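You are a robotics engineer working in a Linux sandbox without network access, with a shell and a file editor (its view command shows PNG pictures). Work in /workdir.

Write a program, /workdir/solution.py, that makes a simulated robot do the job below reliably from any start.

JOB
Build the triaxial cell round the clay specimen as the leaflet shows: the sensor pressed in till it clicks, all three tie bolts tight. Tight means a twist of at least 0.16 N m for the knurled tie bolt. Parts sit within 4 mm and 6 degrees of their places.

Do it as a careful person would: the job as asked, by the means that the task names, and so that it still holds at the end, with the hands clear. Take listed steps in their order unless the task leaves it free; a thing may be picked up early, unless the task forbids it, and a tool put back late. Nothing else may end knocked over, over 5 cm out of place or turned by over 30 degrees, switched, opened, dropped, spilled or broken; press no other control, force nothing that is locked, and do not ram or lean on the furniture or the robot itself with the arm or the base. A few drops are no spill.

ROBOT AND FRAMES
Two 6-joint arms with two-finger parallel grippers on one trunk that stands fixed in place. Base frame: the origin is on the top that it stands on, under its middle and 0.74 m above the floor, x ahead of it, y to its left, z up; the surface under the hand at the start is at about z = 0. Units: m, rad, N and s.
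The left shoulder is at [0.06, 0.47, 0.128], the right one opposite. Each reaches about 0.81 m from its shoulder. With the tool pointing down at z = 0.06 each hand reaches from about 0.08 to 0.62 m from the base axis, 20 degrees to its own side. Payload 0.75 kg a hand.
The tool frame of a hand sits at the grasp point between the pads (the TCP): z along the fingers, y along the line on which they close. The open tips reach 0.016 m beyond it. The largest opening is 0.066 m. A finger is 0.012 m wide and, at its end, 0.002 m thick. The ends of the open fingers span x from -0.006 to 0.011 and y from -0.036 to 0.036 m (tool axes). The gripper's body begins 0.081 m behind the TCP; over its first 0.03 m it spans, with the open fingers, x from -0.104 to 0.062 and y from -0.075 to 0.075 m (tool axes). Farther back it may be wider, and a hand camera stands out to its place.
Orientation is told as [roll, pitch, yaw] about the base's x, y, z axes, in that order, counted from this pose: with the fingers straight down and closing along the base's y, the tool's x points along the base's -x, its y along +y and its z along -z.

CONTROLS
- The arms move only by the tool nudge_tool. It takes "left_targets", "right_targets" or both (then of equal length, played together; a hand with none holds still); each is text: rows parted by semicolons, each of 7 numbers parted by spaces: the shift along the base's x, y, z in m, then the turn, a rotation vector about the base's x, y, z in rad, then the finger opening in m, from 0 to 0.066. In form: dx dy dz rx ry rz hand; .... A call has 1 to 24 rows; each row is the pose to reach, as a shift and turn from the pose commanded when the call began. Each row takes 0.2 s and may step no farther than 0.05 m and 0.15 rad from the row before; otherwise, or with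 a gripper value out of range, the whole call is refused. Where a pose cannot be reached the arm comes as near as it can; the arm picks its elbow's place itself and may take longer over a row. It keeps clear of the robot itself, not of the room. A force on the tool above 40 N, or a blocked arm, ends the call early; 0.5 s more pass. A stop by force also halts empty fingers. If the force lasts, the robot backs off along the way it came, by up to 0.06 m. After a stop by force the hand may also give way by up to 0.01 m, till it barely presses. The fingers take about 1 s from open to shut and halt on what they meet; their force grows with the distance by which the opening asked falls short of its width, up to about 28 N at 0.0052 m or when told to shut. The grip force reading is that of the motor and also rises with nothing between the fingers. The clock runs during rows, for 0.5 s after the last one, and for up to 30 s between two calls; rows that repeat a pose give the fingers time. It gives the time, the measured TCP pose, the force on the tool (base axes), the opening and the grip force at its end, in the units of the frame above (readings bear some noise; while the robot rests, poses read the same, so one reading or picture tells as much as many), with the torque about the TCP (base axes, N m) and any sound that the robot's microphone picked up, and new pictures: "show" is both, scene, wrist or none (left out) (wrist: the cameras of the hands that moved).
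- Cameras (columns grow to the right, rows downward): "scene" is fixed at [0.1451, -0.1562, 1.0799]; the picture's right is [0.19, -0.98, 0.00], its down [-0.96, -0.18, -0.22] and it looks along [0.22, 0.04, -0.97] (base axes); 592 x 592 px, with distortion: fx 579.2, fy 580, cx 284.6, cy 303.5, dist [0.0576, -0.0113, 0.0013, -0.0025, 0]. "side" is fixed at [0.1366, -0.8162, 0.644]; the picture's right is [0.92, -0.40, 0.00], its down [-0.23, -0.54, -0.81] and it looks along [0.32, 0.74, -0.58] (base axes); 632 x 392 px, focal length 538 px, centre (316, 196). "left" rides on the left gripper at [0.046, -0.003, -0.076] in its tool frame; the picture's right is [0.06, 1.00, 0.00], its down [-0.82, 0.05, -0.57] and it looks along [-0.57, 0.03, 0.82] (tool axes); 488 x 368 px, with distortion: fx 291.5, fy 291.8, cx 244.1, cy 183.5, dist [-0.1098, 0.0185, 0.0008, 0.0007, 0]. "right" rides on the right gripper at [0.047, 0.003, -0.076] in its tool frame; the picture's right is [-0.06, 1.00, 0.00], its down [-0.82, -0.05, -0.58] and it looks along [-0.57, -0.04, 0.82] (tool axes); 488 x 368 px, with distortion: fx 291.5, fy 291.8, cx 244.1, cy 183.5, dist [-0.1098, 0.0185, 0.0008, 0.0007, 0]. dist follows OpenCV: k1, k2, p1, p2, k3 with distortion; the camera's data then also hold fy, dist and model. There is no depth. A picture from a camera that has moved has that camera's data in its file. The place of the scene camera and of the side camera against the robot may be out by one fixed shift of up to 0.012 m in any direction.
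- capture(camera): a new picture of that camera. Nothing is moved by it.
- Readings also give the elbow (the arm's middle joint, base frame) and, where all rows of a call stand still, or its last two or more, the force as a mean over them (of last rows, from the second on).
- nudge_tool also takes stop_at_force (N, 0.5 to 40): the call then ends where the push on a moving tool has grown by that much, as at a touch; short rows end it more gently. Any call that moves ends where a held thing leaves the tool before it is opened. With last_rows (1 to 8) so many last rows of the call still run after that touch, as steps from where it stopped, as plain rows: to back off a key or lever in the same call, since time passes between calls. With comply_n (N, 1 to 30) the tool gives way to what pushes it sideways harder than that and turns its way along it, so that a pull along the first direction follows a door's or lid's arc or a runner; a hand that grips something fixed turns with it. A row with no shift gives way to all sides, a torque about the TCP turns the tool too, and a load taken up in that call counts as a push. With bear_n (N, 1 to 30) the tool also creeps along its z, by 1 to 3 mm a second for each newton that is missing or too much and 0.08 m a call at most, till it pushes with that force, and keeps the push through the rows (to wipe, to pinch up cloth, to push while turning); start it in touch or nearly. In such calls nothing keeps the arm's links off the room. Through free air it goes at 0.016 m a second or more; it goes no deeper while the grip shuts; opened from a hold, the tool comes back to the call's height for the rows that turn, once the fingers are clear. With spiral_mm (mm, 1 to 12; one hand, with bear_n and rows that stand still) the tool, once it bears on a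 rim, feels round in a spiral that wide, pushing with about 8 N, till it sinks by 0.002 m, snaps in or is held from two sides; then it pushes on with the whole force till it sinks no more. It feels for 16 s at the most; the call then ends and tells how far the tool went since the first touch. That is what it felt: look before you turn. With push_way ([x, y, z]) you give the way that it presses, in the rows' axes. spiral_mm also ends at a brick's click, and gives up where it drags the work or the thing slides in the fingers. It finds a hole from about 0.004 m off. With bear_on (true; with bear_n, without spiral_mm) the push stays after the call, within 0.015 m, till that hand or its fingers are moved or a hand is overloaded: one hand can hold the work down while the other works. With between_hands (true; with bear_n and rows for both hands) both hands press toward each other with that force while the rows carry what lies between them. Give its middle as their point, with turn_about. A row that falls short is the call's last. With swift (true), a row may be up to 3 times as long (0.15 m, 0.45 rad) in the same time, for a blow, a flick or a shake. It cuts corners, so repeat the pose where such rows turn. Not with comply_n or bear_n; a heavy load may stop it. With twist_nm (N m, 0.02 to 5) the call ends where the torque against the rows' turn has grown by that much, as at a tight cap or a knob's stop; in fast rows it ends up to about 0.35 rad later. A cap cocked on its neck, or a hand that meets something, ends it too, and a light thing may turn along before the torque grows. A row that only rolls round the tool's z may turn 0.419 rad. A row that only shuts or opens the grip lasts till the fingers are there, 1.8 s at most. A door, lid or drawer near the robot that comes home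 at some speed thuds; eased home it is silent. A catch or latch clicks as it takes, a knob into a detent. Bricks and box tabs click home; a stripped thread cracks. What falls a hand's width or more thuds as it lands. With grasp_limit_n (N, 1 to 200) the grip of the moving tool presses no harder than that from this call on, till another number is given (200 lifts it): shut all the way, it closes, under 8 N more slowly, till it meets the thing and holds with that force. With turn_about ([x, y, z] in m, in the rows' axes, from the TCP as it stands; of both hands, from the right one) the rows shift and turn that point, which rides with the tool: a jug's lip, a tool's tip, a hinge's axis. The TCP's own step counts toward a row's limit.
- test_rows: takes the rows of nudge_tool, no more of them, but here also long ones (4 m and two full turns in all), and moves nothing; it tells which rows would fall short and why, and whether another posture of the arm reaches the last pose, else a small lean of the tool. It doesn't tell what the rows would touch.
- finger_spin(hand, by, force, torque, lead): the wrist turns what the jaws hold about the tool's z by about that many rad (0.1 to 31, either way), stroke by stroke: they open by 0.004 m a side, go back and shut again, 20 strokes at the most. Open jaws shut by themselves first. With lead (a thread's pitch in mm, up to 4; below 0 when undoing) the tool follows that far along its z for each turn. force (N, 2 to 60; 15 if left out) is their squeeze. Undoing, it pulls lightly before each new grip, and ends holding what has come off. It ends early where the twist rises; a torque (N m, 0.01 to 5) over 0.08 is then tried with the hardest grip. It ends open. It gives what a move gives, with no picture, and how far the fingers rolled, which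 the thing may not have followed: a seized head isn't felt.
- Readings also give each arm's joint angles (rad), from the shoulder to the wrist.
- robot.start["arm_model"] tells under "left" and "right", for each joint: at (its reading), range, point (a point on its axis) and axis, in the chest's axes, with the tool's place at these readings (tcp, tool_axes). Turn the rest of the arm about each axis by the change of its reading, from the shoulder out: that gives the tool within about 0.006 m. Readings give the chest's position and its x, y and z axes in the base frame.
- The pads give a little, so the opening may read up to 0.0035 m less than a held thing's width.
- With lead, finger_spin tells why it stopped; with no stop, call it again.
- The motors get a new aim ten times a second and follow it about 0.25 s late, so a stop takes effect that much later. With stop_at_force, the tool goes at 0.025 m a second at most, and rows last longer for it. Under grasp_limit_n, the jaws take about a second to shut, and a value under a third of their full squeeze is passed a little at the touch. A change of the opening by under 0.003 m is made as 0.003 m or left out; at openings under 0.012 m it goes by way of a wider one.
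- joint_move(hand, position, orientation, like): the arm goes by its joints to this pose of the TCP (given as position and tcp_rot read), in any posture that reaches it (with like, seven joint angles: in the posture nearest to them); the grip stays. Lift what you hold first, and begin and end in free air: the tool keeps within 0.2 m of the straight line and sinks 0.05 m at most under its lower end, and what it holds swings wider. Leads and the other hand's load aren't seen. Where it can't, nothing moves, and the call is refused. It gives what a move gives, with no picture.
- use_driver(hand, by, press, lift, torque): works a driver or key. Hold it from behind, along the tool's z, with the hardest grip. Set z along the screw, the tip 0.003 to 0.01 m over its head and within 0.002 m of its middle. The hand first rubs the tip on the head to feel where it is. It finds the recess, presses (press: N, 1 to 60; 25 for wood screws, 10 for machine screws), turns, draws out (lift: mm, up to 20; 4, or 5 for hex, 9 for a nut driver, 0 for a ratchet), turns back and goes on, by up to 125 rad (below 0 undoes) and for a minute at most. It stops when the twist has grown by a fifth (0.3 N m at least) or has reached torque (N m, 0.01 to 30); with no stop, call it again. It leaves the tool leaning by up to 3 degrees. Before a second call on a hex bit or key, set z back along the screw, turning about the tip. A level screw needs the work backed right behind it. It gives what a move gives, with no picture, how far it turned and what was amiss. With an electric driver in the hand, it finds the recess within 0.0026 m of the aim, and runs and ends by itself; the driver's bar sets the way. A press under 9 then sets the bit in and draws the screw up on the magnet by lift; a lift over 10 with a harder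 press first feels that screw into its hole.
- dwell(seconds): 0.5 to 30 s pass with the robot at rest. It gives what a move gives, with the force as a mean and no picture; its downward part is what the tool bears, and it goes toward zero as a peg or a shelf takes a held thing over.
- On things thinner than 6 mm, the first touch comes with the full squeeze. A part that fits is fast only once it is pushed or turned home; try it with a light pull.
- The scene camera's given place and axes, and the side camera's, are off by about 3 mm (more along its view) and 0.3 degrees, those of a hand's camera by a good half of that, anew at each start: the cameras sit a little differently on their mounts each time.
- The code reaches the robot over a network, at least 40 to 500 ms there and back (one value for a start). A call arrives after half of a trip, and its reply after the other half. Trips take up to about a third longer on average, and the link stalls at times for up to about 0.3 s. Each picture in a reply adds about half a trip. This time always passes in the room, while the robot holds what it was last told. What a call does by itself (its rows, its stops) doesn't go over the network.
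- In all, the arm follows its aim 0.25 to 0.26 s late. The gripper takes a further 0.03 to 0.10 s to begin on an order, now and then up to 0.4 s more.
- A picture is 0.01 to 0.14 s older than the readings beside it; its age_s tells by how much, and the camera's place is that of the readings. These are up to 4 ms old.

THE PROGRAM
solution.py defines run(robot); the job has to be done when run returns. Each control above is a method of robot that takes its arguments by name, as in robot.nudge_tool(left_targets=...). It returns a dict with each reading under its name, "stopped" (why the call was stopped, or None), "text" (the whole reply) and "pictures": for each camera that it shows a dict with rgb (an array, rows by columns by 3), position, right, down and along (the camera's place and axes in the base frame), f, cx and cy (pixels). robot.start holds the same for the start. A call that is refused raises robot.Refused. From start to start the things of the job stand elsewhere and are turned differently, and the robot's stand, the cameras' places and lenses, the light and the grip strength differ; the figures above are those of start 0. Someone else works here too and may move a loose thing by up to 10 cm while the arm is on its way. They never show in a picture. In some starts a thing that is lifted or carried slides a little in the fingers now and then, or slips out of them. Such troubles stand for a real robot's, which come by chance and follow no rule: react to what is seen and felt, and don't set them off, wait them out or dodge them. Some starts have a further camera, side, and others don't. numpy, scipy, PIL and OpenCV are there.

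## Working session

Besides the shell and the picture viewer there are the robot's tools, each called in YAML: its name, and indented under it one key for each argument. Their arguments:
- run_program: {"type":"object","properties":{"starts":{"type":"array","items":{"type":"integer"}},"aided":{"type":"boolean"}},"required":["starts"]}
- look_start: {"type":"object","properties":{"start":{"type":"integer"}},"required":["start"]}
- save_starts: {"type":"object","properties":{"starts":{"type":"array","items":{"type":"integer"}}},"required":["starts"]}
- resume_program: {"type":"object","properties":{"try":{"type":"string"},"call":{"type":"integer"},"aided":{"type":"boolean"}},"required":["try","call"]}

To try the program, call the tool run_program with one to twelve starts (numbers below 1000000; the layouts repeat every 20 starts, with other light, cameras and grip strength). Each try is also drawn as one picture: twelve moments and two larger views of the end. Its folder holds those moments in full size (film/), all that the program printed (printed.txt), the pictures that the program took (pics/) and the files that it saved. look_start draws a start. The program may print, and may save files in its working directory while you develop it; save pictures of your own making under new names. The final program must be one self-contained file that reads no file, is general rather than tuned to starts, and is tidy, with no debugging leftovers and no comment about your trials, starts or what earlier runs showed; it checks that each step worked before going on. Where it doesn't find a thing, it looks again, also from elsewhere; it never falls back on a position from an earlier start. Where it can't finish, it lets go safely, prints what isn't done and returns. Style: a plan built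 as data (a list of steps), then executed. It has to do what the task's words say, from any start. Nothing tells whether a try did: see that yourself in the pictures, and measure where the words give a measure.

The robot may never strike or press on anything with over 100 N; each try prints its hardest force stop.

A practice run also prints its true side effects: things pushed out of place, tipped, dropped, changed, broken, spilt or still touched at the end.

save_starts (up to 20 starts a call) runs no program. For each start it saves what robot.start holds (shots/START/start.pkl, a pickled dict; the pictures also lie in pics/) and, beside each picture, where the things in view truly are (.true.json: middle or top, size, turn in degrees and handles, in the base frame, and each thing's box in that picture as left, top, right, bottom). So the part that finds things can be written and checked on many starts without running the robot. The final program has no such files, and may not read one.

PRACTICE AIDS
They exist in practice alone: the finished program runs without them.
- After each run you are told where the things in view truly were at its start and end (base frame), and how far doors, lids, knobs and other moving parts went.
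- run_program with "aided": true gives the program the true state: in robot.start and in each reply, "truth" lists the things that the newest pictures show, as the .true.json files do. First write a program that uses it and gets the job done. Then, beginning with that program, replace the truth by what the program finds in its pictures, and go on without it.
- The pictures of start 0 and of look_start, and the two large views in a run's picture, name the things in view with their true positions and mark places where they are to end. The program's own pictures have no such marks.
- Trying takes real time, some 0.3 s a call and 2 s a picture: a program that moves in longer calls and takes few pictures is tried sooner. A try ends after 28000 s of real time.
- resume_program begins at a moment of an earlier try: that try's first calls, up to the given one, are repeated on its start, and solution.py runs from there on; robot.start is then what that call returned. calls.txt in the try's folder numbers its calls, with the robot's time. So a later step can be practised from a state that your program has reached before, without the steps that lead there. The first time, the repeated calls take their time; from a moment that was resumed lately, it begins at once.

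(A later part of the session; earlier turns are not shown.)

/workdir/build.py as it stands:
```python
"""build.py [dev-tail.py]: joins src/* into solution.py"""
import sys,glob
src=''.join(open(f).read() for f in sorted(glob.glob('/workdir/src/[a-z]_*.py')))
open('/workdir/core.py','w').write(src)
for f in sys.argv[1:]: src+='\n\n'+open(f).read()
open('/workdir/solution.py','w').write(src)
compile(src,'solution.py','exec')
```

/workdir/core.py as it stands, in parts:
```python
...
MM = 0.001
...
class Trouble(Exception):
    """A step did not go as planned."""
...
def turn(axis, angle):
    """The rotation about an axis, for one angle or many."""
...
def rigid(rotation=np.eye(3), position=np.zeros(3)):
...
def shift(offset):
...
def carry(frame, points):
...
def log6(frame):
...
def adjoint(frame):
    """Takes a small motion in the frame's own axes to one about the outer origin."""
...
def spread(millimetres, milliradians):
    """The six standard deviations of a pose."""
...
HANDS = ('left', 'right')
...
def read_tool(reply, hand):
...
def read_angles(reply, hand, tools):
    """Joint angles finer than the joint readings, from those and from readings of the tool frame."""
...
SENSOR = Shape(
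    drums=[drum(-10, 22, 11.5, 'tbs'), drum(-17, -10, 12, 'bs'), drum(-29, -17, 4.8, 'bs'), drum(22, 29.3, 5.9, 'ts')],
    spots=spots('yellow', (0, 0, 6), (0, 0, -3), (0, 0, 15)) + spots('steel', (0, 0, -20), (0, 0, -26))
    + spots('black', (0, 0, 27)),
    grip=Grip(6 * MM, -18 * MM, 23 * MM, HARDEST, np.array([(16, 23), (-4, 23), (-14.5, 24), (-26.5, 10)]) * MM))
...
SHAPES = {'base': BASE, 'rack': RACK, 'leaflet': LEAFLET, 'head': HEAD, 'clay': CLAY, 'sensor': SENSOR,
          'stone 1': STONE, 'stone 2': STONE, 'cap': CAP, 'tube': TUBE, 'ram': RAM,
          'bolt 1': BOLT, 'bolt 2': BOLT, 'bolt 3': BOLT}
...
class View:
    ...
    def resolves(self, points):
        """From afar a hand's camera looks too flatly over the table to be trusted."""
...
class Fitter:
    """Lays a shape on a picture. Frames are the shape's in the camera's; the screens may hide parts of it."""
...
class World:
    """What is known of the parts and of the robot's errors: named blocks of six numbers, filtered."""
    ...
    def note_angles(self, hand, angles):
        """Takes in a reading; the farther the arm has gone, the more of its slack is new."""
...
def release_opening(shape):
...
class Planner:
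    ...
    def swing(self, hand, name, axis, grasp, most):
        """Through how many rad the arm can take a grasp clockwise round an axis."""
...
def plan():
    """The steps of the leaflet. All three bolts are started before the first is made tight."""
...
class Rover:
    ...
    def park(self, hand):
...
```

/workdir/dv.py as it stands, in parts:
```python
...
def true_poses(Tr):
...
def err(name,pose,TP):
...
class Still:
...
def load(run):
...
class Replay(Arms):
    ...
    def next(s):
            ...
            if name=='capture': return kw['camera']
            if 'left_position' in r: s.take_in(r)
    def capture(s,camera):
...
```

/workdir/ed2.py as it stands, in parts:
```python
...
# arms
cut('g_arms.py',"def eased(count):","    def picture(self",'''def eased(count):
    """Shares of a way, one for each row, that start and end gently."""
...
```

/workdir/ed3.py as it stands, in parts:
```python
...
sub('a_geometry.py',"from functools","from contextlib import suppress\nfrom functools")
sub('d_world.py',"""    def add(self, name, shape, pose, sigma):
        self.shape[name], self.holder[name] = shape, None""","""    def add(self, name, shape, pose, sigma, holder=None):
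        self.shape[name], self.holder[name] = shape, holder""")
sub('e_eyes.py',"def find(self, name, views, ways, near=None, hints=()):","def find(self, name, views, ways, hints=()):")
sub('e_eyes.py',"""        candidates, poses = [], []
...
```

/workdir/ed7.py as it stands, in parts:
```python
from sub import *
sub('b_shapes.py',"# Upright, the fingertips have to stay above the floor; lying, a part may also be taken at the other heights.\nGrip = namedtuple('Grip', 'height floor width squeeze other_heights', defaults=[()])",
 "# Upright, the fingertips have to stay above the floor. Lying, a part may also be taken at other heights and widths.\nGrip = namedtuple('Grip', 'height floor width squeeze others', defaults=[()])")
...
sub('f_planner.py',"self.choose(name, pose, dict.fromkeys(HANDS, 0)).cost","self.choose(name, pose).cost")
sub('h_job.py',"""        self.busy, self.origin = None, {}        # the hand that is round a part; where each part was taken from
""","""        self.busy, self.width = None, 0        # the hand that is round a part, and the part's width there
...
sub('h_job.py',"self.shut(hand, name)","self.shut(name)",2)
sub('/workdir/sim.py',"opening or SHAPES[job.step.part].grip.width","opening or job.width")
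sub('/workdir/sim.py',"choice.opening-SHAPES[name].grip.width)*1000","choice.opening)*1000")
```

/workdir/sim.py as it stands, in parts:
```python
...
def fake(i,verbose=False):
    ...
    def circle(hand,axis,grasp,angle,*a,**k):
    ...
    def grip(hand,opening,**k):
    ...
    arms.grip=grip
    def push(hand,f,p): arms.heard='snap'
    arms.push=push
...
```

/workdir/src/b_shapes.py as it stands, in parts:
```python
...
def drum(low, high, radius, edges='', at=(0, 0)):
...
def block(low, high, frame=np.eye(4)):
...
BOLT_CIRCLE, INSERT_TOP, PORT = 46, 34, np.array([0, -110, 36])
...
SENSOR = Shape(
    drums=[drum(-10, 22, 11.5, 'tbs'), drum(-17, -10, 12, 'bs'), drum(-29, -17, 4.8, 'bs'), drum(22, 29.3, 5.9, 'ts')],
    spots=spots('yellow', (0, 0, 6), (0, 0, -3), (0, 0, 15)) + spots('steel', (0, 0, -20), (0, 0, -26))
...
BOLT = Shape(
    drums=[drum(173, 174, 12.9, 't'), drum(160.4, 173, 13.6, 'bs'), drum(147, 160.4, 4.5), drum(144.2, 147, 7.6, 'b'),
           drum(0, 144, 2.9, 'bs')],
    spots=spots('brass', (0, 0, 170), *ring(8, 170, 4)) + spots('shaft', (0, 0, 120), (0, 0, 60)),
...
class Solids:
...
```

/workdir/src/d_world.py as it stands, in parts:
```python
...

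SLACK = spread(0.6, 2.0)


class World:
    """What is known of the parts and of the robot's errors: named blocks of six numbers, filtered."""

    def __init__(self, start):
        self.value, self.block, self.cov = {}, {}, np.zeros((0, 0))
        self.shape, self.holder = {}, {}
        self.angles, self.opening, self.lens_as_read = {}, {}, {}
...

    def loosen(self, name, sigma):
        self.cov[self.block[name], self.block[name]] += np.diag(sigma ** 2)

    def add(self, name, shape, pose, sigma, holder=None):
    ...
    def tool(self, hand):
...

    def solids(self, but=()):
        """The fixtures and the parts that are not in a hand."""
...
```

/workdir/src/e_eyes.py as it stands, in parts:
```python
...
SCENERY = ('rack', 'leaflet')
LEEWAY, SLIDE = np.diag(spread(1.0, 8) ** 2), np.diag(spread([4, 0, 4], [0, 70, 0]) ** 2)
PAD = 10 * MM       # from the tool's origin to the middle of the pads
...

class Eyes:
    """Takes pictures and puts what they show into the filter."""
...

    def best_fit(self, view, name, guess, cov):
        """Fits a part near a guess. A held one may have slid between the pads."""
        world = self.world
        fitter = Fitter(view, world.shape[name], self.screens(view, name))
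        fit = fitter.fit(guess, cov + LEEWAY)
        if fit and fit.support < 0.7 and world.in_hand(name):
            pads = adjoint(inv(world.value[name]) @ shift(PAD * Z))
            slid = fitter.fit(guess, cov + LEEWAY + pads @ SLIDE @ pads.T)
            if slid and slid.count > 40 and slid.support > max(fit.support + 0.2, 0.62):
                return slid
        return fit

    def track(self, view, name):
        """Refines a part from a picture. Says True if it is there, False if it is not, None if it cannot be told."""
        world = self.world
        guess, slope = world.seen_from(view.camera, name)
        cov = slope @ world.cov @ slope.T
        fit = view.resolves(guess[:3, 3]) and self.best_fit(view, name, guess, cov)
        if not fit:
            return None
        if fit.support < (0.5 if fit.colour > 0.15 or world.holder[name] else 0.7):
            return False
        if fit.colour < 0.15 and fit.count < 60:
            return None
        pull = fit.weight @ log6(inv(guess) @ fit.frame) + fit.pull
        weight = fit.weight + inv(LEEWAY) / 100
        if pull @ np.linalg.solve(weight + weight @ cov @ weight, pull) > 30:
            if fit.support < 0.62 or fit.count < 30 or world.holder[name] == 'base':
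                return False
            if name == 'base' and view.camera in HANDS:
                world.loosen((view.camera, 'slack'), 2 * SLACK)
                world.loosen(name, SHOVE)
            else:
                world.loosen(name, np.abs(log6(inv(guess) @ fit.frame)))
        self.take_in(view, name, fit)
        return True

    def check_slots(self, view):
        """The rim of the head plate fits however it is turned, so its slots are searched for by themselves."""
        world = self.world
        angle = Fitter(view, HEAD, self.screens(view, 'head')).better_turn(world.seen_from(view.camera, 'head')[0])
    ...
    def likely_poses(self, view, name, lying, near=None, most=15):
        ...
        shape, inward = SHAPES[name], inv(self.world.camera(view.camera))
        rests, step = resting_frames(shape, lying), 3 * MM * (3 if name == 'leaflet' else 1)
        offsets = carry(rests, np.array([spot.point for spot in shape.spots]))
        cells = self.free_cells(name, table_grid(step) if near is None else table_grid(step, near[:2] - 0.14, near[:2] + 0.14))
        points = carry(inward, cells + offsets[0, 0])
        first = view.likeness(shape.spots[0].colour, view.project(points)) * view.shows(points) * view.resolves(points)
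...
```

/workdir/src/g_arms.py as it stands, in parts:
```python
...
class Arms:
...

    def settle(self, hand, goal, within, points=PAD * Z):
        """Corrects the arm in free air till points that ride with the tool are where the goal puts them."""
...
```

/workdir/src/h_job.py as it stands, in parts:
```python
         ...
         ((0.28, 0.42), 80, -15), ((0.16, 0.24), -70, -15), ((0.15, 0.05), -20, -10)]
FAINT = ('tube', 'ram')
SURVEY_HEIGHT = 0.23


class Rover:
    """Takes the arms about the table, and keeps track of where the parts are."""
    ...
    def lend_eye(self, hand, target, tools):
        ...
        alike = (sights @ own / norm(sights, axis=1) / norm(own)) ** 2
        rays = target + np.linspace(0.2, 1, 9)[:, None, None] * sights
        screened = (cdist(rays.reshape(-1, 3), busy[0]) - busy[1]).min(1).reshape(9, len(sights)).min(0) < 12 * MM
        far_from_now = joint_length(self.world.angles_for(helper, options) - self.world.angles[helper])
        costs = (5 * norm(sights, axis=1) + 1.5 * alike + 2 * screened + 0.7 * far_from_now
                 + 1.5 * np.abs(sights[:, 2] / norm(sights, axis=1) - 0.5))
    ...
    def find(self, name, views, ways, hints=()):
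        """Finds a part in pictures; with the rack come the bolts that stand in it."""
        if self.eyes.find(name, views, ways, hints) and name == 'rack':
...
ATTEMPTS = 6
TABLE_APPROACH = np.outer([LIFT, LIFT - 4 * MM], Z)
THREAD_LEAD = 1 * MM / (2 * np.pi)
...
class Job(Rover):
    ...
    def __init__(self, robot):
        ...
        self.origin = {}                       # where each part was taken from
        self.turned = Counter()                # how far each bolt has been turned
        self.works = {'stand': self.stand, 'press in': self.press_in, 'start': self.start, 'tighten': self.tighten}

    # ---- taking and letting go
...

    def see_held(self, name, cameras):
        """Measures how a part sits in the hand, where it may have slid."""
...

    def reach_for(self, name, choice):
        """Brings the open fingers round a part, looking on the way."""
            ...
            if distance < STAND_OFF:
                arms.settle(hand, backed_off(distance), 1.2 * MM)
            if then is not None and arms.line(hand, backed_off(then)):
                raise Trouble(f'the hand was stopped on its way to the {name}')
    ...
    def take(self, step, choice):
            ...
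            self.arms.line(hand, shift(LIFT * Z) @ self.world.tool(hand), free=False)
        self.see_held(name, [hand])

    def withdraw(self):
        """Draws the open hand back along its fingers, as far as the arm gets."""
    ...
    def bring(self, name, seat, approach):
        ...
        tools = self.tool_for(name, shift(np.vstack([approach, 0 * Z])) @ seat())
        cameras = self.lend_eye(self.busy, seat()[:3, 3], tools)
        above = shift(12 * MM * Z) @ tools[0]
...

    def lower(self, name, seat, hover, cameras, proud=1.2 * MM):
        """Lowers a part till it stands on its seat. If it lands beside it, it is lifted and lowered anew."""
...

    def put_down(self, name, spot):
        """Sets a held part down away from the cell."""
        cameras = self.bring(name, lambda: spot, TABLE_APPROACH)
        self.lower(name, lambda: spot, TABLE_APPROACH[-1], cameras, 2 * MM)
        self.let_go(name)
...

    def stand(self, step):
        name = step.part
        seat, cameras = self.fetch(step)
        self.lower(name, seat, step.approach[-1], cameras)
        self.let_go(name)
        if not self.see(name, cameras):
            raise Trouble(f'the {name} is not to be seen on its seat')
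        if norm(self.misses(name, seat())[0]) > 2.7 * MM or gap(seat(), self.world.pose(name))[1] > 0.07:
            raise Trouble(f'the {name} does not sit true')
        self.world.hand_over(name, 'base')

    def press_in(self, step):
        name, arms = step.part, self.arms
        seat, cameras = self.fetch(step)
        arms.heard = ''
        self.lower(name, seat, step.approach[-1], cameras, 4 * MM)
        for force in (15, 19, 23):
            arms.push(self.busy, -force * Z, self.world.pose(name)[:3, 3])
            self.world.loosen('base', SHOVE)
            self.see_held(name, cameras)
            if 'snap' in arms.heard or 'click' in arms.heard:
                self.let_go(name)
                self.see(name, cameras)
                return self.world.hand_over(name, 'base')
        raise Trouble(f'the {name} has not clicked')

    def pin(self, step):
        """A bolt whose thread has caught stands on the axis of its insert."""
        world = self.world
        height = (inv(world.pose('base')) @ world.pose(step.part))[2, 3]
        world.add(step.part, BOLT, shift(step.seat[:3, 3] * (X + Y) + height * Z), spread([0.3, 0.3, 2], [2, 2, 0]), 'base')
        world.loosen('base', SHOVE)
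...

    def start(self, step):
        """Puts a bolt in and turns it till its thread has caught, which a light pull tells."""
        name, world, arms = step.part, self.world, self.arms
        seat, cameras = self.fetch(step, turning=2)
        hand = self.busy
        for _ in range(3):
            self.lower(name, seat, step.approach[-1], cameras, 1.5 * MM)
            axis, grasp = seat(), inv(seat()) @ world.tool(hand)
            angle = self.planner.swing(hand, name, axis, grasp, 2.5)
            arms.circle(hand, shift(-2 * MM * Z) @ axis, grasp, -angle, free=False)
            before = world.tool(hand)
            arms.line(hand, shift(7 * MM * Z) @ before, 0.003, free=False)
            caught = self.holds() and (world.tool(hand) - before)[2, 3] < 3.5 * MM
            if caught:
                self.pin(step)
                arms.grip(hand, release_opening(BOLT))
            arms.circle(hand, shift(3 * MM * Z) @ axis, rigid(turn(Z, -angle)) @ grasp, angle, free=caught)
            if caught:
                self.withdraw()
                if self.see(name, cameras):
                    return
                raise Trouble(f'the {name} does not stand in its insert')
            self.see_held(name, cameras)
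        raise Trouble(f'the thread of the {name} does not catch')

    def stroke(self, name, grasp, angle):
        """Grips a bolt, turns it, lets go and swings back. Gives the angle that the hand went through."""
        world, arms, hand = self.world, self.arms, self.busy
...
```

View /workdir/v/a.png

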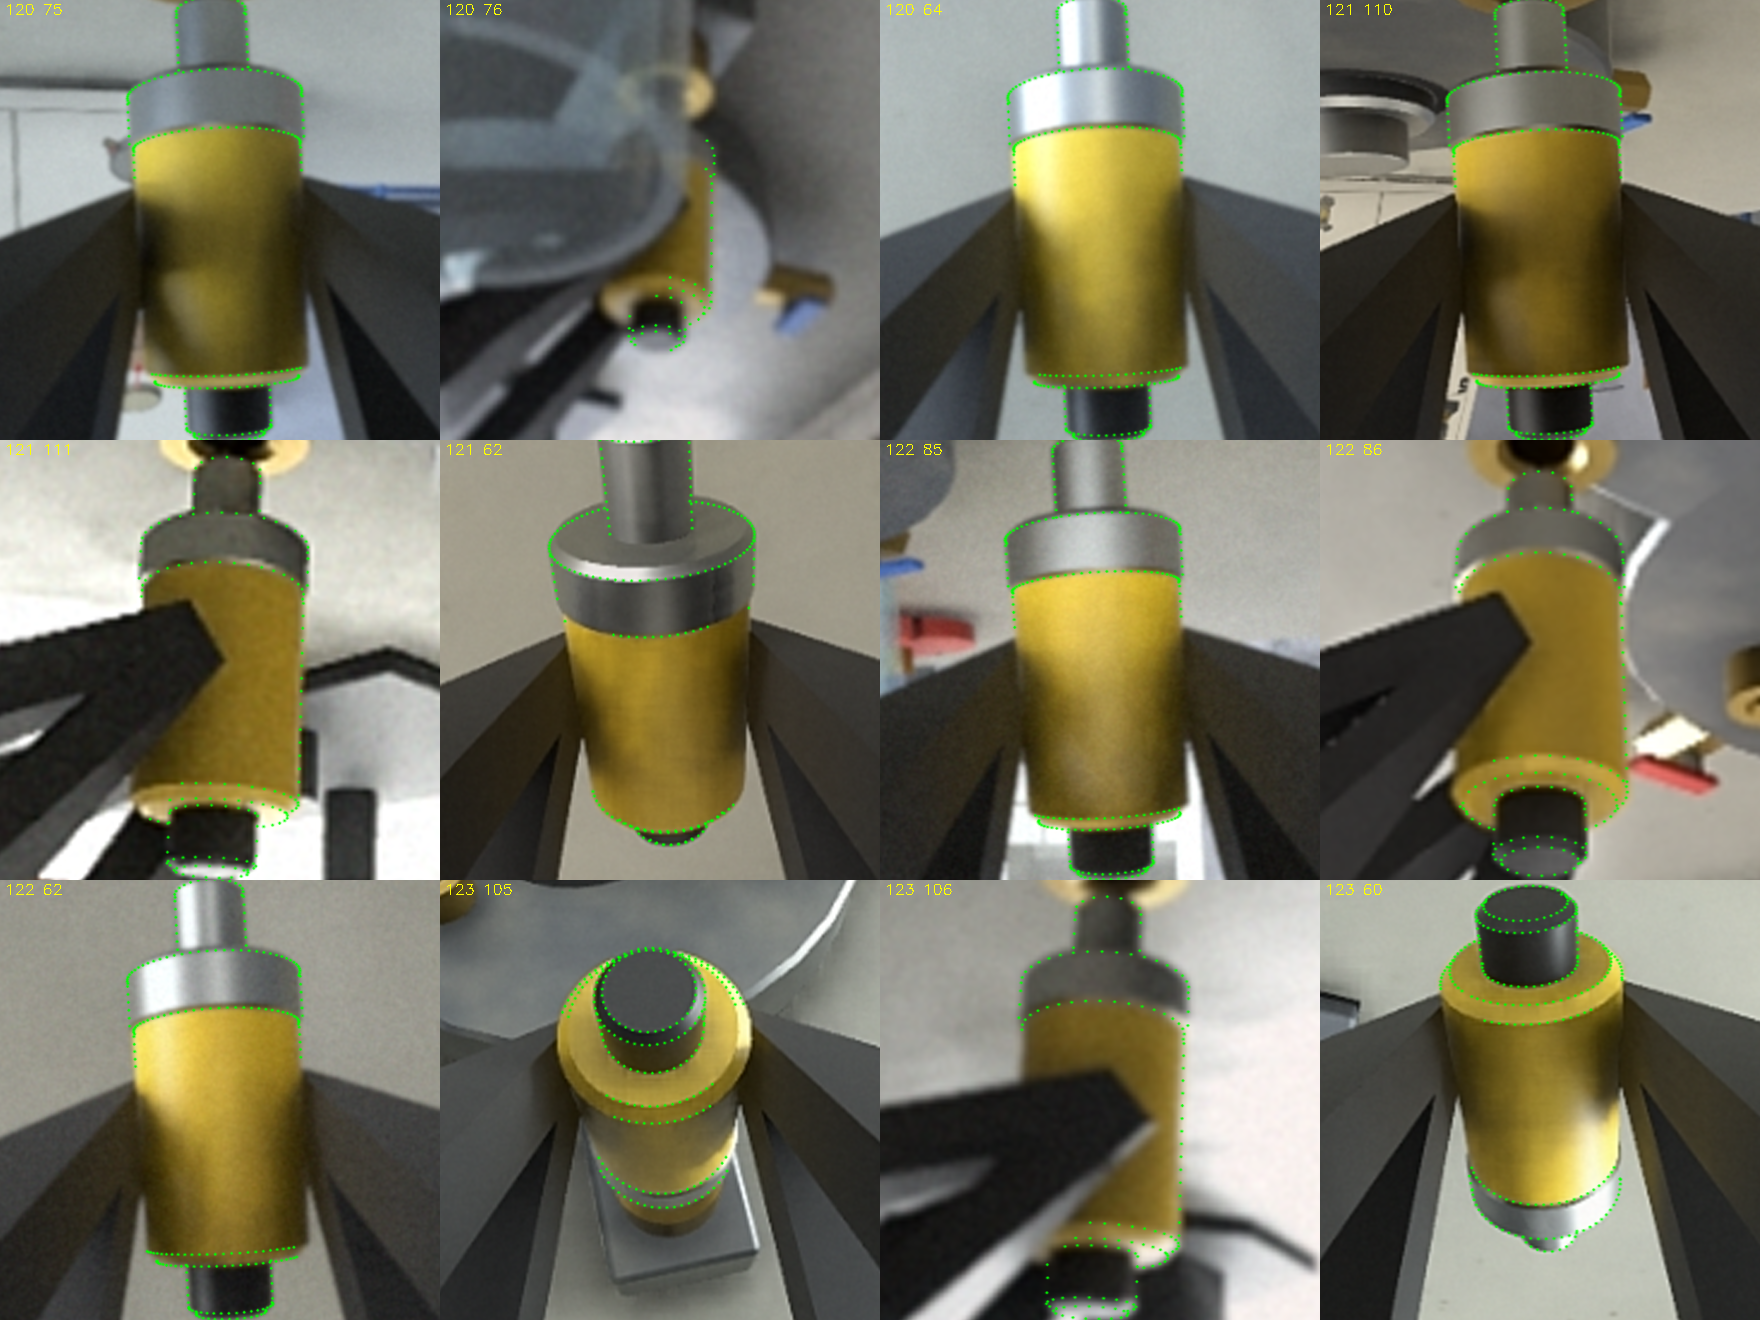

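```bash
cd /workdir; cat > /tmp/e.py <<'E'
import sys;sys.path.insert(0,'/workdir')
from sub import *
sub('b_shapes.py',"drums=[drum(-10, 22, 11.5, 'tbs'), drum(-17, -10, 12, 'bs'), drum(-29, -17, 4.8, 'bs'), drum(22, 29.3, 5.9, 'ts')],",
"""drums=[drum(-10, 20.4, 11.5, 'tbs'), drum(20.4, 22, 10.1, 't'), drum(22, 29, 6, 'tbs'), drum(29, 30, 5, 't'),
           drum(-17, -10, 12, 'bs'), drum(-29, -17, 4.8, 'bs')],""")
sub('d_world.py',"SLACK = spread(0.6, 2.0)\n","""SLACK = spread(0.6, 2.0)
PAD = 10 * MM       # from the tool's origin to the middle of the pads


def scatter(sigma, axes=np.eye(4)):
    \"\"\"The covariance of a frame that is in doubt along and about these axes.\"\"\"
    root = adjoint(axes) * sigma
    return root @ root.T
""")
sub('d_world.py',"""    def loosen(self, name, sigma):
        self.cov[self.block[name], self.block[name]] += np.diag(sigma ** 2)
""","""    def loosen(self, name, sigma, axes=np.eye(4)):
        self.cov[self.block[name], self.block[name]] += scatter(sigma, axes)
""")
sub('d_world.py',"""    def solids(self, but=()):""","""    def pads(self, name):
        \"\"\"The middle of the pads in the frame of the part that they hold.\"\"\"
        return inv(self.value[name]) @ shift(PAD * Z)

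    def solids(self, but=()):""")
cut('e_eyes.py',"LEEWAY, SLIDE =","SHOVE =","""FAINT = ('tube', 'ram')
LEEWAY = scatter(spread(1.0, 8))
# How a part moves between the pads: while it is carried, when it touches something, and when it slides.
CREEP, GIVE, SLIDE = spread([0.2, 0.05, 0.2], [1, 3, 1]), spread([0.3, 0.15, 0.3], [8, 12, 8]), spread([4, 0, 4], [0, 70, 0])
""")
sub('h_job.py',"FAINT = ('tube', 'ram')\n","")
cut('e_eyes.py',"    def best_fit(","    def check_slots(",'''    def best_fit(self, view, name, guess, cov):
        """Fits a part near a guess. The camera of the hand that holds it also looks whether it has slid."""
        world = self.world
        fitter = Fitter(view, world.shape[name], self.screens(view, name))
        fit = fitter.fit(guess, cov + LEEWAY)
        if fit and fit.support < 0.7 and world.holder[name] == view.camera:
            slid = fitter.fit(guess, cov + LEEWAY + scatter(SLIDE, world.pads(name)))
            if slid and slid.count > 40 and slid.support > max(fit.support + 0.2, 0.62):
                return slid
        return fit

    def track(self, view, name):
        """Refines a part from a picture. Says True if it is there, False if it is not, None if it cannot be told."""
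        world, holder = self.world, self.world.holder[name]
        guess, slope = world.seen_from(view.camera, name)
        cov = slope @ world.cov @ slope.T
        fit = view.resolves(guess[:3, 3]) and self.best_fit(view, name, guess, cov)
        if not fit:
            return None
        if fit.support < (0.5 if fit.colour > 0.15 or holder else 0.7):
            return False
        if fit.colour < 0.15 and fit.count < 60:
            return None
        if is_surprise(fit, guess, cov):
            if fit.support < (0.8 if name in FAINT else 0.62) or fit.count < 30 or holder == 'base':
                return False
            if holder:
                moved = GIVE + SLIDE * (holder == view.camera)
                if is_surprise(fit, guess, cov + scatter(moved, world.pads(name))):
                    return False
                world.loosen(name, moved, world.pads(name))
            elif name == 'base' and view.camera in HANDS:
                world.loosen((view.camera, 'slack'), 2 * SLACK)
                world.loosen(name, SHOVE)
            else:
                world.loosen(name, np.abs(log6(inv(guess) @ fit.frame)))
        self.take_in(view, name, fit)
        return True

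''')
sub('e_eyes.py',"class Eyes:",'''def is_surprise(fit, guess, cov):
    """Whether a fit lies farther from a guess than the doubt in both explains."""
    pull = fit.weight @ log6(inv(guess) @ fit.frame) + fit.pull
    weight = fit.weight + inv(LEEWAY) / 100
    return pull @ np.linalg.solve(weight + weight @ cov @ weight, pull) > 30


class Eyes:''')
sub('e_eyes.py',"""        rests, step = resting_frames(shape, lying), 3 * MM * (3 if name == 'leaflet' else 1)
""","""        rests, step = resting_frames(shape, lying), 3 * MM
        if name == 'leaflet':
            rests, step = rests[rests[:, 0, 1] > 0.5], 9 * MM       # it is large, and it faces the robot
""")

# ---- job
cut('h_job.py',"        rays = target + np.linspace(0.2, 1, 9)","        far_from_now","""        rays = target + np.linspace(0.2, 1, 9)[:, None, None] * sights
        room = (cdist(rays.reshape(-1, 3), busy[0]) - busy[1]).min(1).reshape(9, len(sights))
        screened = (room.min(0) < 12 * MM) + 0.7 * (self.world.solids().distance(rays).min(0) < 5 * MM)
""")
sub('h_job.py',"""        self.turned = Counter()                # how far each bolt has been turned
        self.works = {'stand': self.stand, 'press in': self.press_in, 'start': self.start, 'tighten': self.tighten}
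""","""        self.fast = set()                      # the parts that no longer come out of their seats
        self.turned = Counter()                # how far each bolt has been turned
        self.works = {'stack': self.stand, 'fit': self.stand, 'press in': self.press_in,
                      'start': self.start, 'tighten': self.tighten}
""")
for p in ('stone 1','clay','stone 2','cap'): sub('h_job.py',f"step('stand', '{p}'",f"step('stack', '{p}'")
for p in ('tube','head','ram'): sub('h_job.py',f"step('stand', '{p}'",f"step('fit', '{p}'")
cut('h_job.py',"    def see_held(","    def reach_for(",'''    def see_held(self, name, cameras, moved=CREEP):
        """Measures how a part sits in the hand."""
        if not self.holds():
            raise Trouble(f'the {name} has left the hand')
        self.world.loosen(name, moved, self.world.pads(name))
        self.see(name, cameras)

    def comes_free(self, name):
        """Pulls lightly at a held part, and says whether it came along."""
        before = self.world.tool(self.busy)
        self.arms.line(self.busy, shift(7 * MM * Z) @ before, 0.003, free=False)
        if self.holds() and (self.world.tool(self.busy) - before)[2, 3] < 3.5 * MM:
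            self.fast.add(name)
            self.arms.line(self.busy, before, 0.003, free=False)
        return name not in self.fast

''')
sub('h_job.py',"""                arms.settle(hand, backed_off(distance), 1.2 * MM)
            if then is not None and arms.line(hand, backed_off(then)):""","""                arms.settle(hand, backed_off(distance), 1.2 * MM, free=distance > 0)
            if then is not None and arms.line(hand, backed_off(then), free=then > 0):""")
cut('g_arms.py',"    def settle(","    def push(",'''    def settle(self, hand, goal, within, points=PAD * Z, **options):
        """Corrects the arm till points that ride with the tool are where the goal puts them."""
        for _ in range(3):
            there = stray(carry(self.world.tool(hand), points) - carry(goal, points)) < within
            if there or self.line(hand, goal, 0.007, **options):
                return

''')
sub('h_job.py',"""        self.see_held(name, [hand])

    def withdraw""","""        self.see_held(name, [hand], GIVE)

    def withdraw""")
sub('h_job.py',"cameras = self.lend_eye(self.busy, seat()[:3, 3], tools)","cameras = self.lend_eye(self.busy, seat()[:3, 3] + approach[0, 2] / 2.5 * Z, tools)")
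cut('h_job.py',"    def lower(","    def put_down(",'''    def lower(self, name, seat, hover, cameras, proud=1.2 * MM, aside=GUIDED):
        """Lowers a part till it stands on its seat. If it lands beside it, it is lifted and lowered anew."""
        beyond = 1.5 * MM
        for attempt in range(8):
            above = self.misses(name, seat())[:, 2].min()
            for height in [*np.arange(above - 14 * MM, 4 * MM, -14 * MM), -beyond]:
                self.arms.line(self.busy, self.tool_for(name, shift(height * Z) @ seat()), 0.005, free=False)
                if self.misses(name, seat())[:, 2].min() > height + 6 * MM:
                    break
            self.see_held(name, cameras, GIVE if aside == GUIDED else CREEP)
            misses, eased_by = self.misses(name, seat()), 0.2 * MM * attempt
            above, twisted = misses[:, 2].min(), abs(log6(inv(seat()) @ self.world.pose(name))[5])
            centred = norm(misses[0, :2]) < aside + eased_by and twisted * BOLT_CIRCLE * MM < UNGUIDED + eased_by
            if centred and above < proud + 0.3 * beyond:
                return
            if centred and above < proud + 4 * MM and beyond < 4 * MM:
                beyond = min(beyond + above, 5 * MM)
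                continue
            if not self.comes_free(name):
                return
            rise = hover[2] - self.misses(name, seat())[:, 2].min()
            self.arms.line(self.busy, shift(rise * Z) @ self.world.tool(self.busy), free=False)
            self.see_held(name, cameras[:1], GIVE)
            self.hover(name, seat, hover, cameras)
            beyond = 1.5 * MM
        raise Trouble(f'the {name} does not go down on its seat')

    def back_out(self, step):
        """Takes a held part back through the offsets of its approach."""
        if not self.comes_free(step.part):
            self.let_go(step.part)
            raise Trouble(f'the {step.part} is already fast in its seat')
        ways = np.vstack([self.approach(step), 0 * Z])
        now = self.misses(step.part, self.seat(step))[0]
        start = self.world.tool(self.busy)
        nearest = norm(ways - now, axis=1).argmin()
        for way in ways[:min(nearest + 1, len(ways) - 1)][::-1]:
            self.arms.line(self.busy, shift(way - ways[nearest] + (ways[nearest] - now) * Z) @ start, 0.007, free=False)

''')
sub('h_job.py',"TABLE_APPROACH = ","GUIDED, UNGUIDED = 3.5 * MM, 1.4 * MM       # how far aside a part may seem to land, if its seat centres it and if not\nTABLE_APPROACH = ")
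sub('h_job.py',"self.lower(name, lambda: spot, TABLE_APPROACH[-1], cameras, 2 * MM)","self.lower(name, lambda: spot, TABLE_APPROACH[-1], cameras, proud=2 * MM)")
cut('h_job.py',"    def stand(","    def pin(",'''    def stand(self, step):
        name = step.part
        seat, cameras = self.fetch(step)
        self.lower(name, seat, step.approach[-1], cameras, aside=UNGUIDED if step.work == 'stack' else GUIDED)
        self.let_go(name)
        if not self.see(name, cameras):
            raise Trouble(f'the {name} is not to be seen on its seat')
        if norm(self.misses(name, seat())[0]) > 2.7 * MM or gap(seat(), self.world.pose(name))[1] > 0.07:
            raise Trouble(f'the {name} does not sit true')
        self.world.hand_over(name, 'base')

    def press_in(self, step):
        """Presses the sensor into its port, harder each time, till it clicks."""
        name, arms = step.part, self.arms
        if name not in self.fast:
            seat, cameras = self.fetch(step)
            arms.heard = ''
            self.lower(name, seat, step.approach[-1], cameras, proud=4 * MM)
            for force in (15, 19, 23):
                arms.push(self.busy, -force * Z, self.world.pose(name)[:3, 3])
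                self.world.loosen('base', SHOVE)
                self.see_held(name, cameras, GIVE)
                if 'snap' in arms.heard or 'click' in arms.heard:
                    break
            else:
                raise Trouble(f'the {name} has not clicked')
            self.let_go(name)
            self.see(name, cameras)
        self.world.hand_over(name, 'base')

''')
cut('h_job.py',"    def start(self","    def stroke(",'''    def start(self, step):
        """Puts a bolt in and turns it till its thread has caught, which a light pull tells."""
        name, world, arms = step.part, self.world, self.arms
        if name in self.fast:
            return self.pin(step)
        seat, cameras = self.fetch(step, turning=2)
        hand = self.busy
        for _ in range(3):
            self.lower(name, seat, step.approach[-1], cameras, proud=1.5 * MM)
            axis, grasp = seat(), inv(seat()) @ world.tool(hand)
            angle = self.planner.swing(hand, name, axis, grasp, 2.5)
            arms.circle(hand, shift(-2 * MM * Z) @ axis, grasp, -angle, free=False)
            caught = not self.comes_free(name)
            if caught:
                self.pin(step)
                arms.grip(hand, release_opening(BOLT))
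            arms.circle(hand, shift(3 * MM * Z) @ axis, rigid(turn(Z, -angle)) @ grasp, angle, free=caught)
            if caught:
                self.withdraw()
                if self.see(name, cameras):
                    return
                self.fast.remove(name)
                raise Trouble(f'the {name} does not stand in its insert')
            self.see_held(name, cameras, GIVE)
        raise Trouble(f'the thread of the {name} does not catch')

''')
E
python3 /tmp/e.py && python3 build.py && grep -n "PAD" src/*.py | head -20; cat sim.py | head -60
```

```text
src/d_world.py:6:PAD = 10 * MM       # from the tool's origin to the middle of the pads
src/d_world.py:102:        return inv(self.value[name]) @ shift(PAD * Z)
src/f_planner.py:141:        return rigid(attitude(spins, tilts[:, None]), heights[..., None, None] * Z) @ shift(-PAD * Z)
src/g_arms.py:146:    def settle(self, hand, goal, within, points=PAD * Z, **options):
"""offline kinematic run of the whole plan: sim.py layouts..."""
from dv import *
import sys,types
def fake(i,verbose=False):
    st=pickle.load(open(f'shots/{i}/start.pkl','rb'));job=Job(types.SimpleNamespace(start=st));w,arms=job.world,job.arms
    TP=true_poses(truth(i));job.miss=[n for n in SHAPES if n not in TP];job.out=[];job.rows=0;job.lowest=9
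    for n,M in TP.items(): w.add(n,SHAPES[n],M,spread(.01,.01))
    def drive(hand,readings,free=True):
        job.rows+=len(readings)+7;job.lowest=min(job.lowest,readings[:,2].min()-STRETCHED)
        if arms.jaws[hand]: w.opening[hand]=arms.jaws[hand]
        if job.step.work=='start' and job.pull: job.pull=False;return
        w.angles[hand]=readings[-1]
    arms.drive=drive;job.pull=False
    c=arms.circle
    def circle(hand,axis,grasp,angle,*a,**k):
        if angle<0 and job.turned[job.step.part]==0: job.out.append('arc%.1f'%-angle)
        r=c(hand,axis,grasp,angle,*a,**k);job.pull=angle<0 and job.step.work=='start'
        if angle<0 and job.step.work=='tighten':
            v=w.value[job.step.part].copy();v[2,3]=max(v[2,3]+angle*THREAD_LEAD,job.step.seat[2,3]);w.value[job.step.part]=v;job.rows+=25
        return r
    arms.circle=circle
    def grip(hand,opening,**k):
        arms.jaws[hand]=opening;w.opening[hand]=opening or job.width
    arms.grip=grip
    def push(hand,f,p): arms.heard='snap'
    arms.push=push
    job.eyes.look=lambda cam:types.SimpleNamespace(seen={n:True for n in SHAPES})
    r=job.reach_for
    def reach(name,choice):
        job.out.append('%s%.1f/o%.0f/t%.0f'%(choice.hand[0].upper(),choice.cost,(choice.opening)*1000,np.degrees(to_polar(choice.hand,w.pose(name)@choice.grasp)[4])));r(name,choice)
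    job.reach_for=reach
    l=job.lend_eye
    def lend(*a):
        r=l(*a)
        if len(r)<2: job.out.append('NOEYE')
        return r
    job.lend_eye=lend
    rt=job.planner.route
    def route(hand,goal,margin=WAY_MARGIN):
        if margin<WAY_MARGIN: job.out.append('NARROW')
        return rt(hand,goal,margin)
    job.planner.route=route
    return job
if __name__=='__main__':
  for i in map(int,sys.argv[1:]):
    job=fake(i);t=time.time();job.step=plan()[0]
    for h in HANDS: job.park(h)
    for s in plan()[:int(os.environ.get('N',99))]:
        job.step=s;job.out.append('|'+s.part[:2])
        if s.part in job.miss:
            job.world.add(s.part,SHAPES[s.part],(job.world.value['head'] if s.on=='head' else np.eye(4))@s.seat,spread(.01,.01),'base');job.out.append('?');continue
        try: job.works[s.work](s)
        except Trouble as e:
            job.out.append('TROUBLE '+str(e));break
    else:
        for h in HANDS: job.park(h)
    print(i,'cpu%.0f rows%.0fs bend%.2f'%(time.time()-t,job.rows*.2,job.lowest),' '.join(job.out),flush=True)
```

```bash
cd /workdir; cat > /tmp/e.py <<'E'
import sys;sys.path.insert(0,'/workdir')
from sub import *
cut('h_job.py',"    def comes_free(","    def reach_for(",'''    def is_fast(self, name):
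        """Whether a held part is fast in its seat: the sensor once it has clicked, a bolt if it stays at a light pull."""
        world, arms, hand = self.world, self.arms, self.busy
        if SHAPES[name] is SENSOR and ('snap' in arms.heard or 'click' in arms.heard):
            self.fast.add(name)
        if SHAPES[name] is BOLT:
            before = world.tool(hand)
            arms.line(hand, shift(7 * MM * Z) @ before, 0.003, free=False)
            if self.holds() and (world.tool(hand) - before)[2, 3] < 3.5 * MM:
                self.fast.add(name)
                arms.line(hand, before, 0.003, free=False)
        return name in self.fast

''')
sub('h_job.py',"            if not self.comes_free(name):\n","            if self.is_fast(name):\n")
sub('h_job.py',"        if not self.comes_free(step.part):\n","        if self.is_fast(step.part):\n")
sub('h_job.py',"caught = not self.comes_free(name)","caught = self.is_fast(name)")
cut('h_job.py',"    def press_in(","    def pin(",'''    def press_in(self, step):
        """Presses the sensor into its port, harder each time, till it clicks."""
        name, forces = step.part, [15, 19, 23]
        if name not in self.fast:
            seat, cameras = self.fetch(step)
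            self.lower(name, seat, step.approach[-1], cameras, proud=4 * MM)
            while not self.is_fast(name):
                if not forces:
                    raise Trouble(f'the {name} has not clicked')
                self.arms.push(self.busy, -forces.pop(0) * Z, self.world.pose(name)[:3, 3])
                self.world.loosen('base', SHOVE)
                self.see_held(name, cameras, GIVE)
            self.let_go(name)
            self.see(name, cameras)
        self.world.hand_over(name, 'base')

''')
sub('/workdir/sim.py',"        if job.step.work=='start' and job.pull: job.pull=False;return","        if job.step.work=='start' and job.pull: job.pull=False;return")
E
python3 /tmp/e.py && python3 build.py && (python3 sim.py 0 1 2 3 > /tmp/a.txt & python3 sim.py 6 7 8 9 >/tmp/b.txt; wait); cat /tmp/a.txt /tmp/b.txt; cat t.py | head -40; grep -h "heard" runs/023_*/dev.txt | sed 's/.*heard/heard/' | sort | uniq -c
```

```text
0 cpu25 rows1711s bend0.38 |se R1.7/o45/t-30 |st R1.4/o57/t7 |cl L2.0/o57/t52 |st R1.2/o57/t15 |ca L3.8/o57/t45 |tu R1.5/o66/t38 NOEYE |he L2.8/o50/t52 |bo R1.3/o49/t15 arc2.5 |bo R2.4/o49/t30 arc1.4 |bo R1.8/o49/t23 arc2.5 |bo R1.9/o41/t7 arc3.5 |bo R3.4/o41/t30 arc1.6 |bo R2.4/o41/t30 arc2.7 |ra R1.0/o42/t22
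1 cpu40 rows1913s bend0.44 |se R0.2/o45/t7 R1.7/o45/t-31 |st L2.2/o57/t38 |cl R0.5/o57/t22 |st L1.6/o57/t22 |ca R1.7/o57/t22 |tu R1.4/o66/t38 |he L1.1/o50/t30 |bo R3.0/o49/t30 arc1.5 |bo R2.1/o49/t30 arc1.9 |bo R1.3/o49/t15 arc2.5 |bo R3.6/o41/t38 arc2.1 |bo L2.8/o41/t37 arc2.1 |bo R2.1/o41/t15 arc2.8 |ra R1.7/o42/t38
2 cpu27 rows1889s bend0.46 |se R1.7/o45/t-37 |st R1.2/o57/t7 |cl R0.3/o57/t15 |st R1.3/o57/t15 |ca R1.8/o57/t30 |tu L2.3/o66/t52 |he L1.8/o50/t45 |bo R3.1/o49/t38 arc1.4 |bo R2.1/o49/t30 arc1.9 |bo R1.5/o49/t22 arc2.3 |bo R4.3/o41/t38 arc1.9 |bo R2.9/o41/t30 arc2.1 |bo R2.3/o41/t22 arc2.5 |ra R1.2/o42/t30
3 cpu39 rows1654s bend0.44 |se R1.8/o45/t7 R1.7/o45/t38 |st R1.1/o57/t7 |cl L1.1/o57/t37 |st L2.3/o57/t37 |ca R1.6/o57/t22 |tu L2.3/o66/t53 |he L1.8/o50/t45 |bo R2.1/o49/t23 arc2.4 |bo R1.5/o49/t22 arc2.3 |bo R0.9/o49/t7 arc2.5 |bo R2.9/o41/t38 arc2.6 |bo R2.3/o41/t22 arc2.5 |bo R1.3/o41/t-8 arc5.7 |ra R0.7/o42/t15
6 cpu31 rows2287s bend0.44 |se R0.3/o45/t-8 R1.8/o45/t38 |st R1.6/o57/t23 |cl L0.8/o57/t30 |st L1.9/o57/t30 |ca L1.9/o57/t30 |tu R1.7/o66/t38 |he L1.4/o50/t38 |bo R3.7/o49/t52 arc1.4 |bo R2.4/o49/t30 arc1.5 |bo R3.6/o49/t45 arc1.4 |bo L3.8/o41/t45 arc1.8 |bo R3.3/o41/t37 arc1.8 |bo R4.2/o41/t45 arc1.6 |ra R1.8/o42/t45
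7 cpu38 rows1757s bend0.47 |se L2.0/o45/t37 |st L1.3/o57/t15 |cl L0.4/o57/t15 |st R1.4/o57/t15 |ca L1.7/o57/t-22 |tu L1.2/o66/t30 |he L0.9/o50/t22 |bo R2.2/o49/t30 arc2.2 |bo R2.2/o49/t30 NARROW arc1.9 |bo R1.2/o49/t8 arc2.5 |bo R2.8/o41/t38 arc2.5 |bo R2.9/o41/t38 arc2.1 |bo R1.5/o41/t-8 arc5.8 |ra R0.9/o42/t22
8 cpu31 rows1333s bend0.45 |se R2.9/o45/t-15 |st L1.2/o57/t15 |cl L0.4/o57/t15 |st L1.4/o57/t15 |ca L1.9/o57/t-22 |tu L1.2/o66/t30 |he L0.8/o50/t23 |bo R0.8/o49/t8 arc2.5 |bo R1.5/o49/t15 arc2.1 |bo R1.0/o49/t15 arc2.5 |bo R1.4/o41/t-0 arc4.2 |bo R2.3/o41/t7 arc2.6 |bo R1.4/o41/t-15 arc5.1 |ra R0.7/o42/t15
9 cpu31 rows1568s bend0.43 |se R1.9/o45/t-22 |st R1.3/o57/t15 NOEYE |cl L1.0/o57/t30 |st R1.3/o57/t8 |ca R1.1/o57/t8 |tu L2.2/o66/t45 |he L1.8/o50/t37 |bo R2.3/o49/t30 arc2.5 |bo R1.6/o49/t22 arc2.4 |bo R0.9/o49/t7 arc2.5 |bo R2.9/o41/t30 arc2.5 |bo R2.3/o41/t22 arc2.4 |bo R1.3/o41/t-8 arc5.8 |ra R0.8/o42/t22
from dv import *
import sys
for run in SW[int(sys.argv[1])::int(sys.argv[2])]:
    a=Replay(run);w=a.world;e=Eyes(w,a);a.next();V=[e.view('scene')];TP=true_poses(truth(int(run.split('t')[-1])));t=time.time();o=[]
    for n in ['leaflet','base','rack','head','clay','sensor','stone 1','stone 2','cap']:
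        if not e.find(n,V,[n=='sensor']): o.append('MISS '+n+str(e.sums[0].round(2)*100))
        if n=='rack' and n in w.shape:
            for k in range(3): w.add(f'bolt {k+1}',BOLT,w.pose('rack')@shift([.08*(k-1),0,.008]),spread([5,5,.3],[10,10,0]));e.track(V[0],f'bolt {k+1}')
    t1=time.time()
    while (c:=a.next()): V.append(e.look(c))
    t2=time.time()
    for n in ['tube','ram']:
        ok=e.find(n,V,[False]);o.append('%s %s'%(n,' '.join('%.1f%s'%(s,'*'*int(norm(err(n,p,TP)[:2])<15)) for s,p in sorted(zip(*e.sums),key=lambda x:-x[0])[:4])))
    print(run,'%.0f %.0f %.0fs'%(t1-t,t2-t1,time.time()-t2),o)
    print('   ',' '.join('%s+%d-%d'%(n[:2]+n[-1],sum(v.seen.get(n) is True for v in V),k) for n in w.shape if (k:=sum(v.seen.get(n) is False for v in V))),'|',rel(w,TP))
    mont([draw(v,w,1,e) for v in e.recall(V)],f'v/{run}.png',4,1)
    pickle.dump((w,[(v.camera,v.angles) for v in V]),open(f'v/{run}.pkl','wb'))
```

```bash
cd /workdir; cat > /tmp/q.py <<'E'
import sys;sys.path.insert(0,'/workdir')
from sim import *
import core
class S(core.suppress):
    def __exit__(s,t,e,tb):
        if e: print('   suppressed',e)
        return super().__exit__(t,e,tb)
core.suppress=S
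for i,N in((0,6),(9,2)):
    job=fake(i);job.step=plan()[0]
    for h in HANDS: job.park(h)
    for s in plan()[:N]:
        job.step=s;print(i,s.part);job.works[s.work](s)
    print(job.world.pose('base')[:3,3],[job.world.tool(h)[:3,3]*1000 for h in HANDS])
E
python3 /tmp/q.py
```

```text
0 sensor
0 stone 1
0 clay
0 stone 2
0 cap
0 tube
   suppressed the left hand has no place to look from
[ 0.5 -0.1  0. ] [array([258.1, 605.5, 300. ]), array([ 415.8, -156.1,  198. ])]
9 sensor
9 stone 1
   suppressed the left hand has no place to look from
[ 0.4 -0.1  0. ] [array([258.1, 605.5, 300. ]), array([ 376.9, -110.1,  126.9])]
```

```bash
cd /workdir; python3 -c "
from sub import *
sub('h_job.py','(0.15, 0.19, 0.24, 0.3))','(0.15, 0.19, 0.24, 0.3, 0.37))')"; python3 build.py; python3 /tmp/q.py; cat > t11.py <<'E'
from dv import *
import sys,types
for i in map(int,sys.argv[1:]):
    pass
E
cat > t11.py <<'E'
# first scene picture of recent runs: are leaflet, base, rack found where they truly are?
from dv import *
import sys
for run in sorted(glob.glob('runs/02[0-3]_*'))[int(sys.argv[1])::2]:
    run=run[5:];L=load(run)
    if L[0][0]!=0: continue
    w=World(L[0][3]);k=next(i for i,x in enumerate(L) if x[1]=='capture');r=[x[3] for x in L[:k] if 'left_position' in x[3]][-1]
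    for h in HANDS: w.note_angles(h,read_angles(r,h,[read_tool(r,h)]))
    p=L[k][3]['pictures']['scene'];e=Eyes(w,Still({'scene':dict(p,rgb=cv2.imread(p['file'])[...,::-1])}));V=[e.view('scene')]
    TP=true_poses(truth(int(run.split('t')[-1])%20));o=[]
    for n in ['leaflet','base','rack']:
        o.append(n+(' '+str(np.round(err(n,w.pose(n),TP))) if e.find(n,V,[False]) else ' MISS'))
    print(run,*o,flush=True)
E
python3 t11.py 0 > /tmp/a.txt & python3 t11.py 1 > /tmp/b.txt; wait; sort /tmp/a.txt /tmp/b.txt
```

```text
0 sensor
0 stone 1
0 clay
0 stone 2
0 cap
0 tube
[ 0.5 -0.1  0. ] [array([230.8,  -5.4, 196.6]), array([ 415.8, -156.1,  198. ])]
9 sensor
9 stone 1
[ 0.4 -0.1  0. ] [array([444. , 129.4, 210.9]), array([ 376.9, -110.1,  126.9])]
021_start17 leaflet [10. -2.  0. -0.] base [ 9. -2. -0.  0.] rack [ 7.  3. -0. -0.]
021_start4 leaflet [13.  3.  0. -0.] base [12.  2. -0. -0.] rack [11.  5. -0. -0.]
022_start100 leaflet [nan nan nan nan] base [ 5. -9. -0. -0.] rack [ 2. -6. -0. -0.]
022_start102 leaflet [18.  7.  0.  0.] base [16.  6. -0. -0.] rack [14. 10.  0.  1.]
022_start105 leaflet [ 3. -2.  0.  1.] base [ 3. -3. -0.  0.] rack [ 6. -0. -0.  1.]
022_start107 leaflet [ 4.  5.  0. -0.] base [ 3.  4. -0. -0.] rack [ 1.  8. -0. -0.]
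022_start111 leaflet [ 7. -7.  0. -1.] base [ 9. -6. -0. -1.] rack [ 6. -2. -0. -1.]
022_start114 leaflet [10. -2.  0.  0.] base [ 9. -2. -0. -0.] rack [ 9. -1. -0. -0.]
023_start120 leaflet [nan nan nan nan] base [ 0. -4. -0. -0.] rack [-1. -1. -0. -0.]
023_start122 leaflet [14.  2.  0.  0.] base [12.  1. -0.  0.] rack [11.  4. -0.  1.]
023_start125 leaflet MISS base [-6.  8. -0.  0.] rack [-8. 11. -0.  0.]
023_start127 leaflet [ 4.  3.  0. -0.] base [ 3.  3. -0. -1.] rack [ 0.  7.  0. -0.]
023_start129 leaflet [ 1. -2.  0.  0.] base [ 1. -2. -0. -1.] rack [-1.  2.  0.  0.]
023_start134 leaflet [ 9. -1.  0. -0.] base [11. -2. -0.  0.] rack [10. -0. -0. -0.]Traceback (most recent call last):
  File "/workdir/t11.py", line 7, in <module>
    w=World(L[0][3]);k=next(i for i,x in enumerate(L) if x[1]=='capture');r=[x[3] for x in L[:k] if 'left_position' in x[3]][-1]
  File "/workdir/core.py", line 632, in __init__
    self.lens_as_read[hand] = inv(tool) @ read_camera(start['pictures'][hand])
                                                      ~~~~~~~~~~~~~~~~~^^^^^^
KeyError: 'left'
```

```bash
cd /workdir; ./mk "dict(state='023_start121/state_463.pkl')"; ls runs/023_start121/*.pkl
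```

```text
runs/023_start121/log.pkl
runs/023_start121/looks.pkl
runs/023_start121/state_122.pkl
runs/023_start121/state_165.pkl
runs/023_start121/state_198.pkl
runs/023_start121/state_228.pkl
runs/023_start121/state_261.pkl
runs/023_start121/state_295.pkl
runs/023_start121/state_325.pkl
runs/023_start121/state_368.pkl
runs/023_start121/state_413.pkl
runs/023_start121/state_463.pkl
runs/023_start121/state_51.pkl
```

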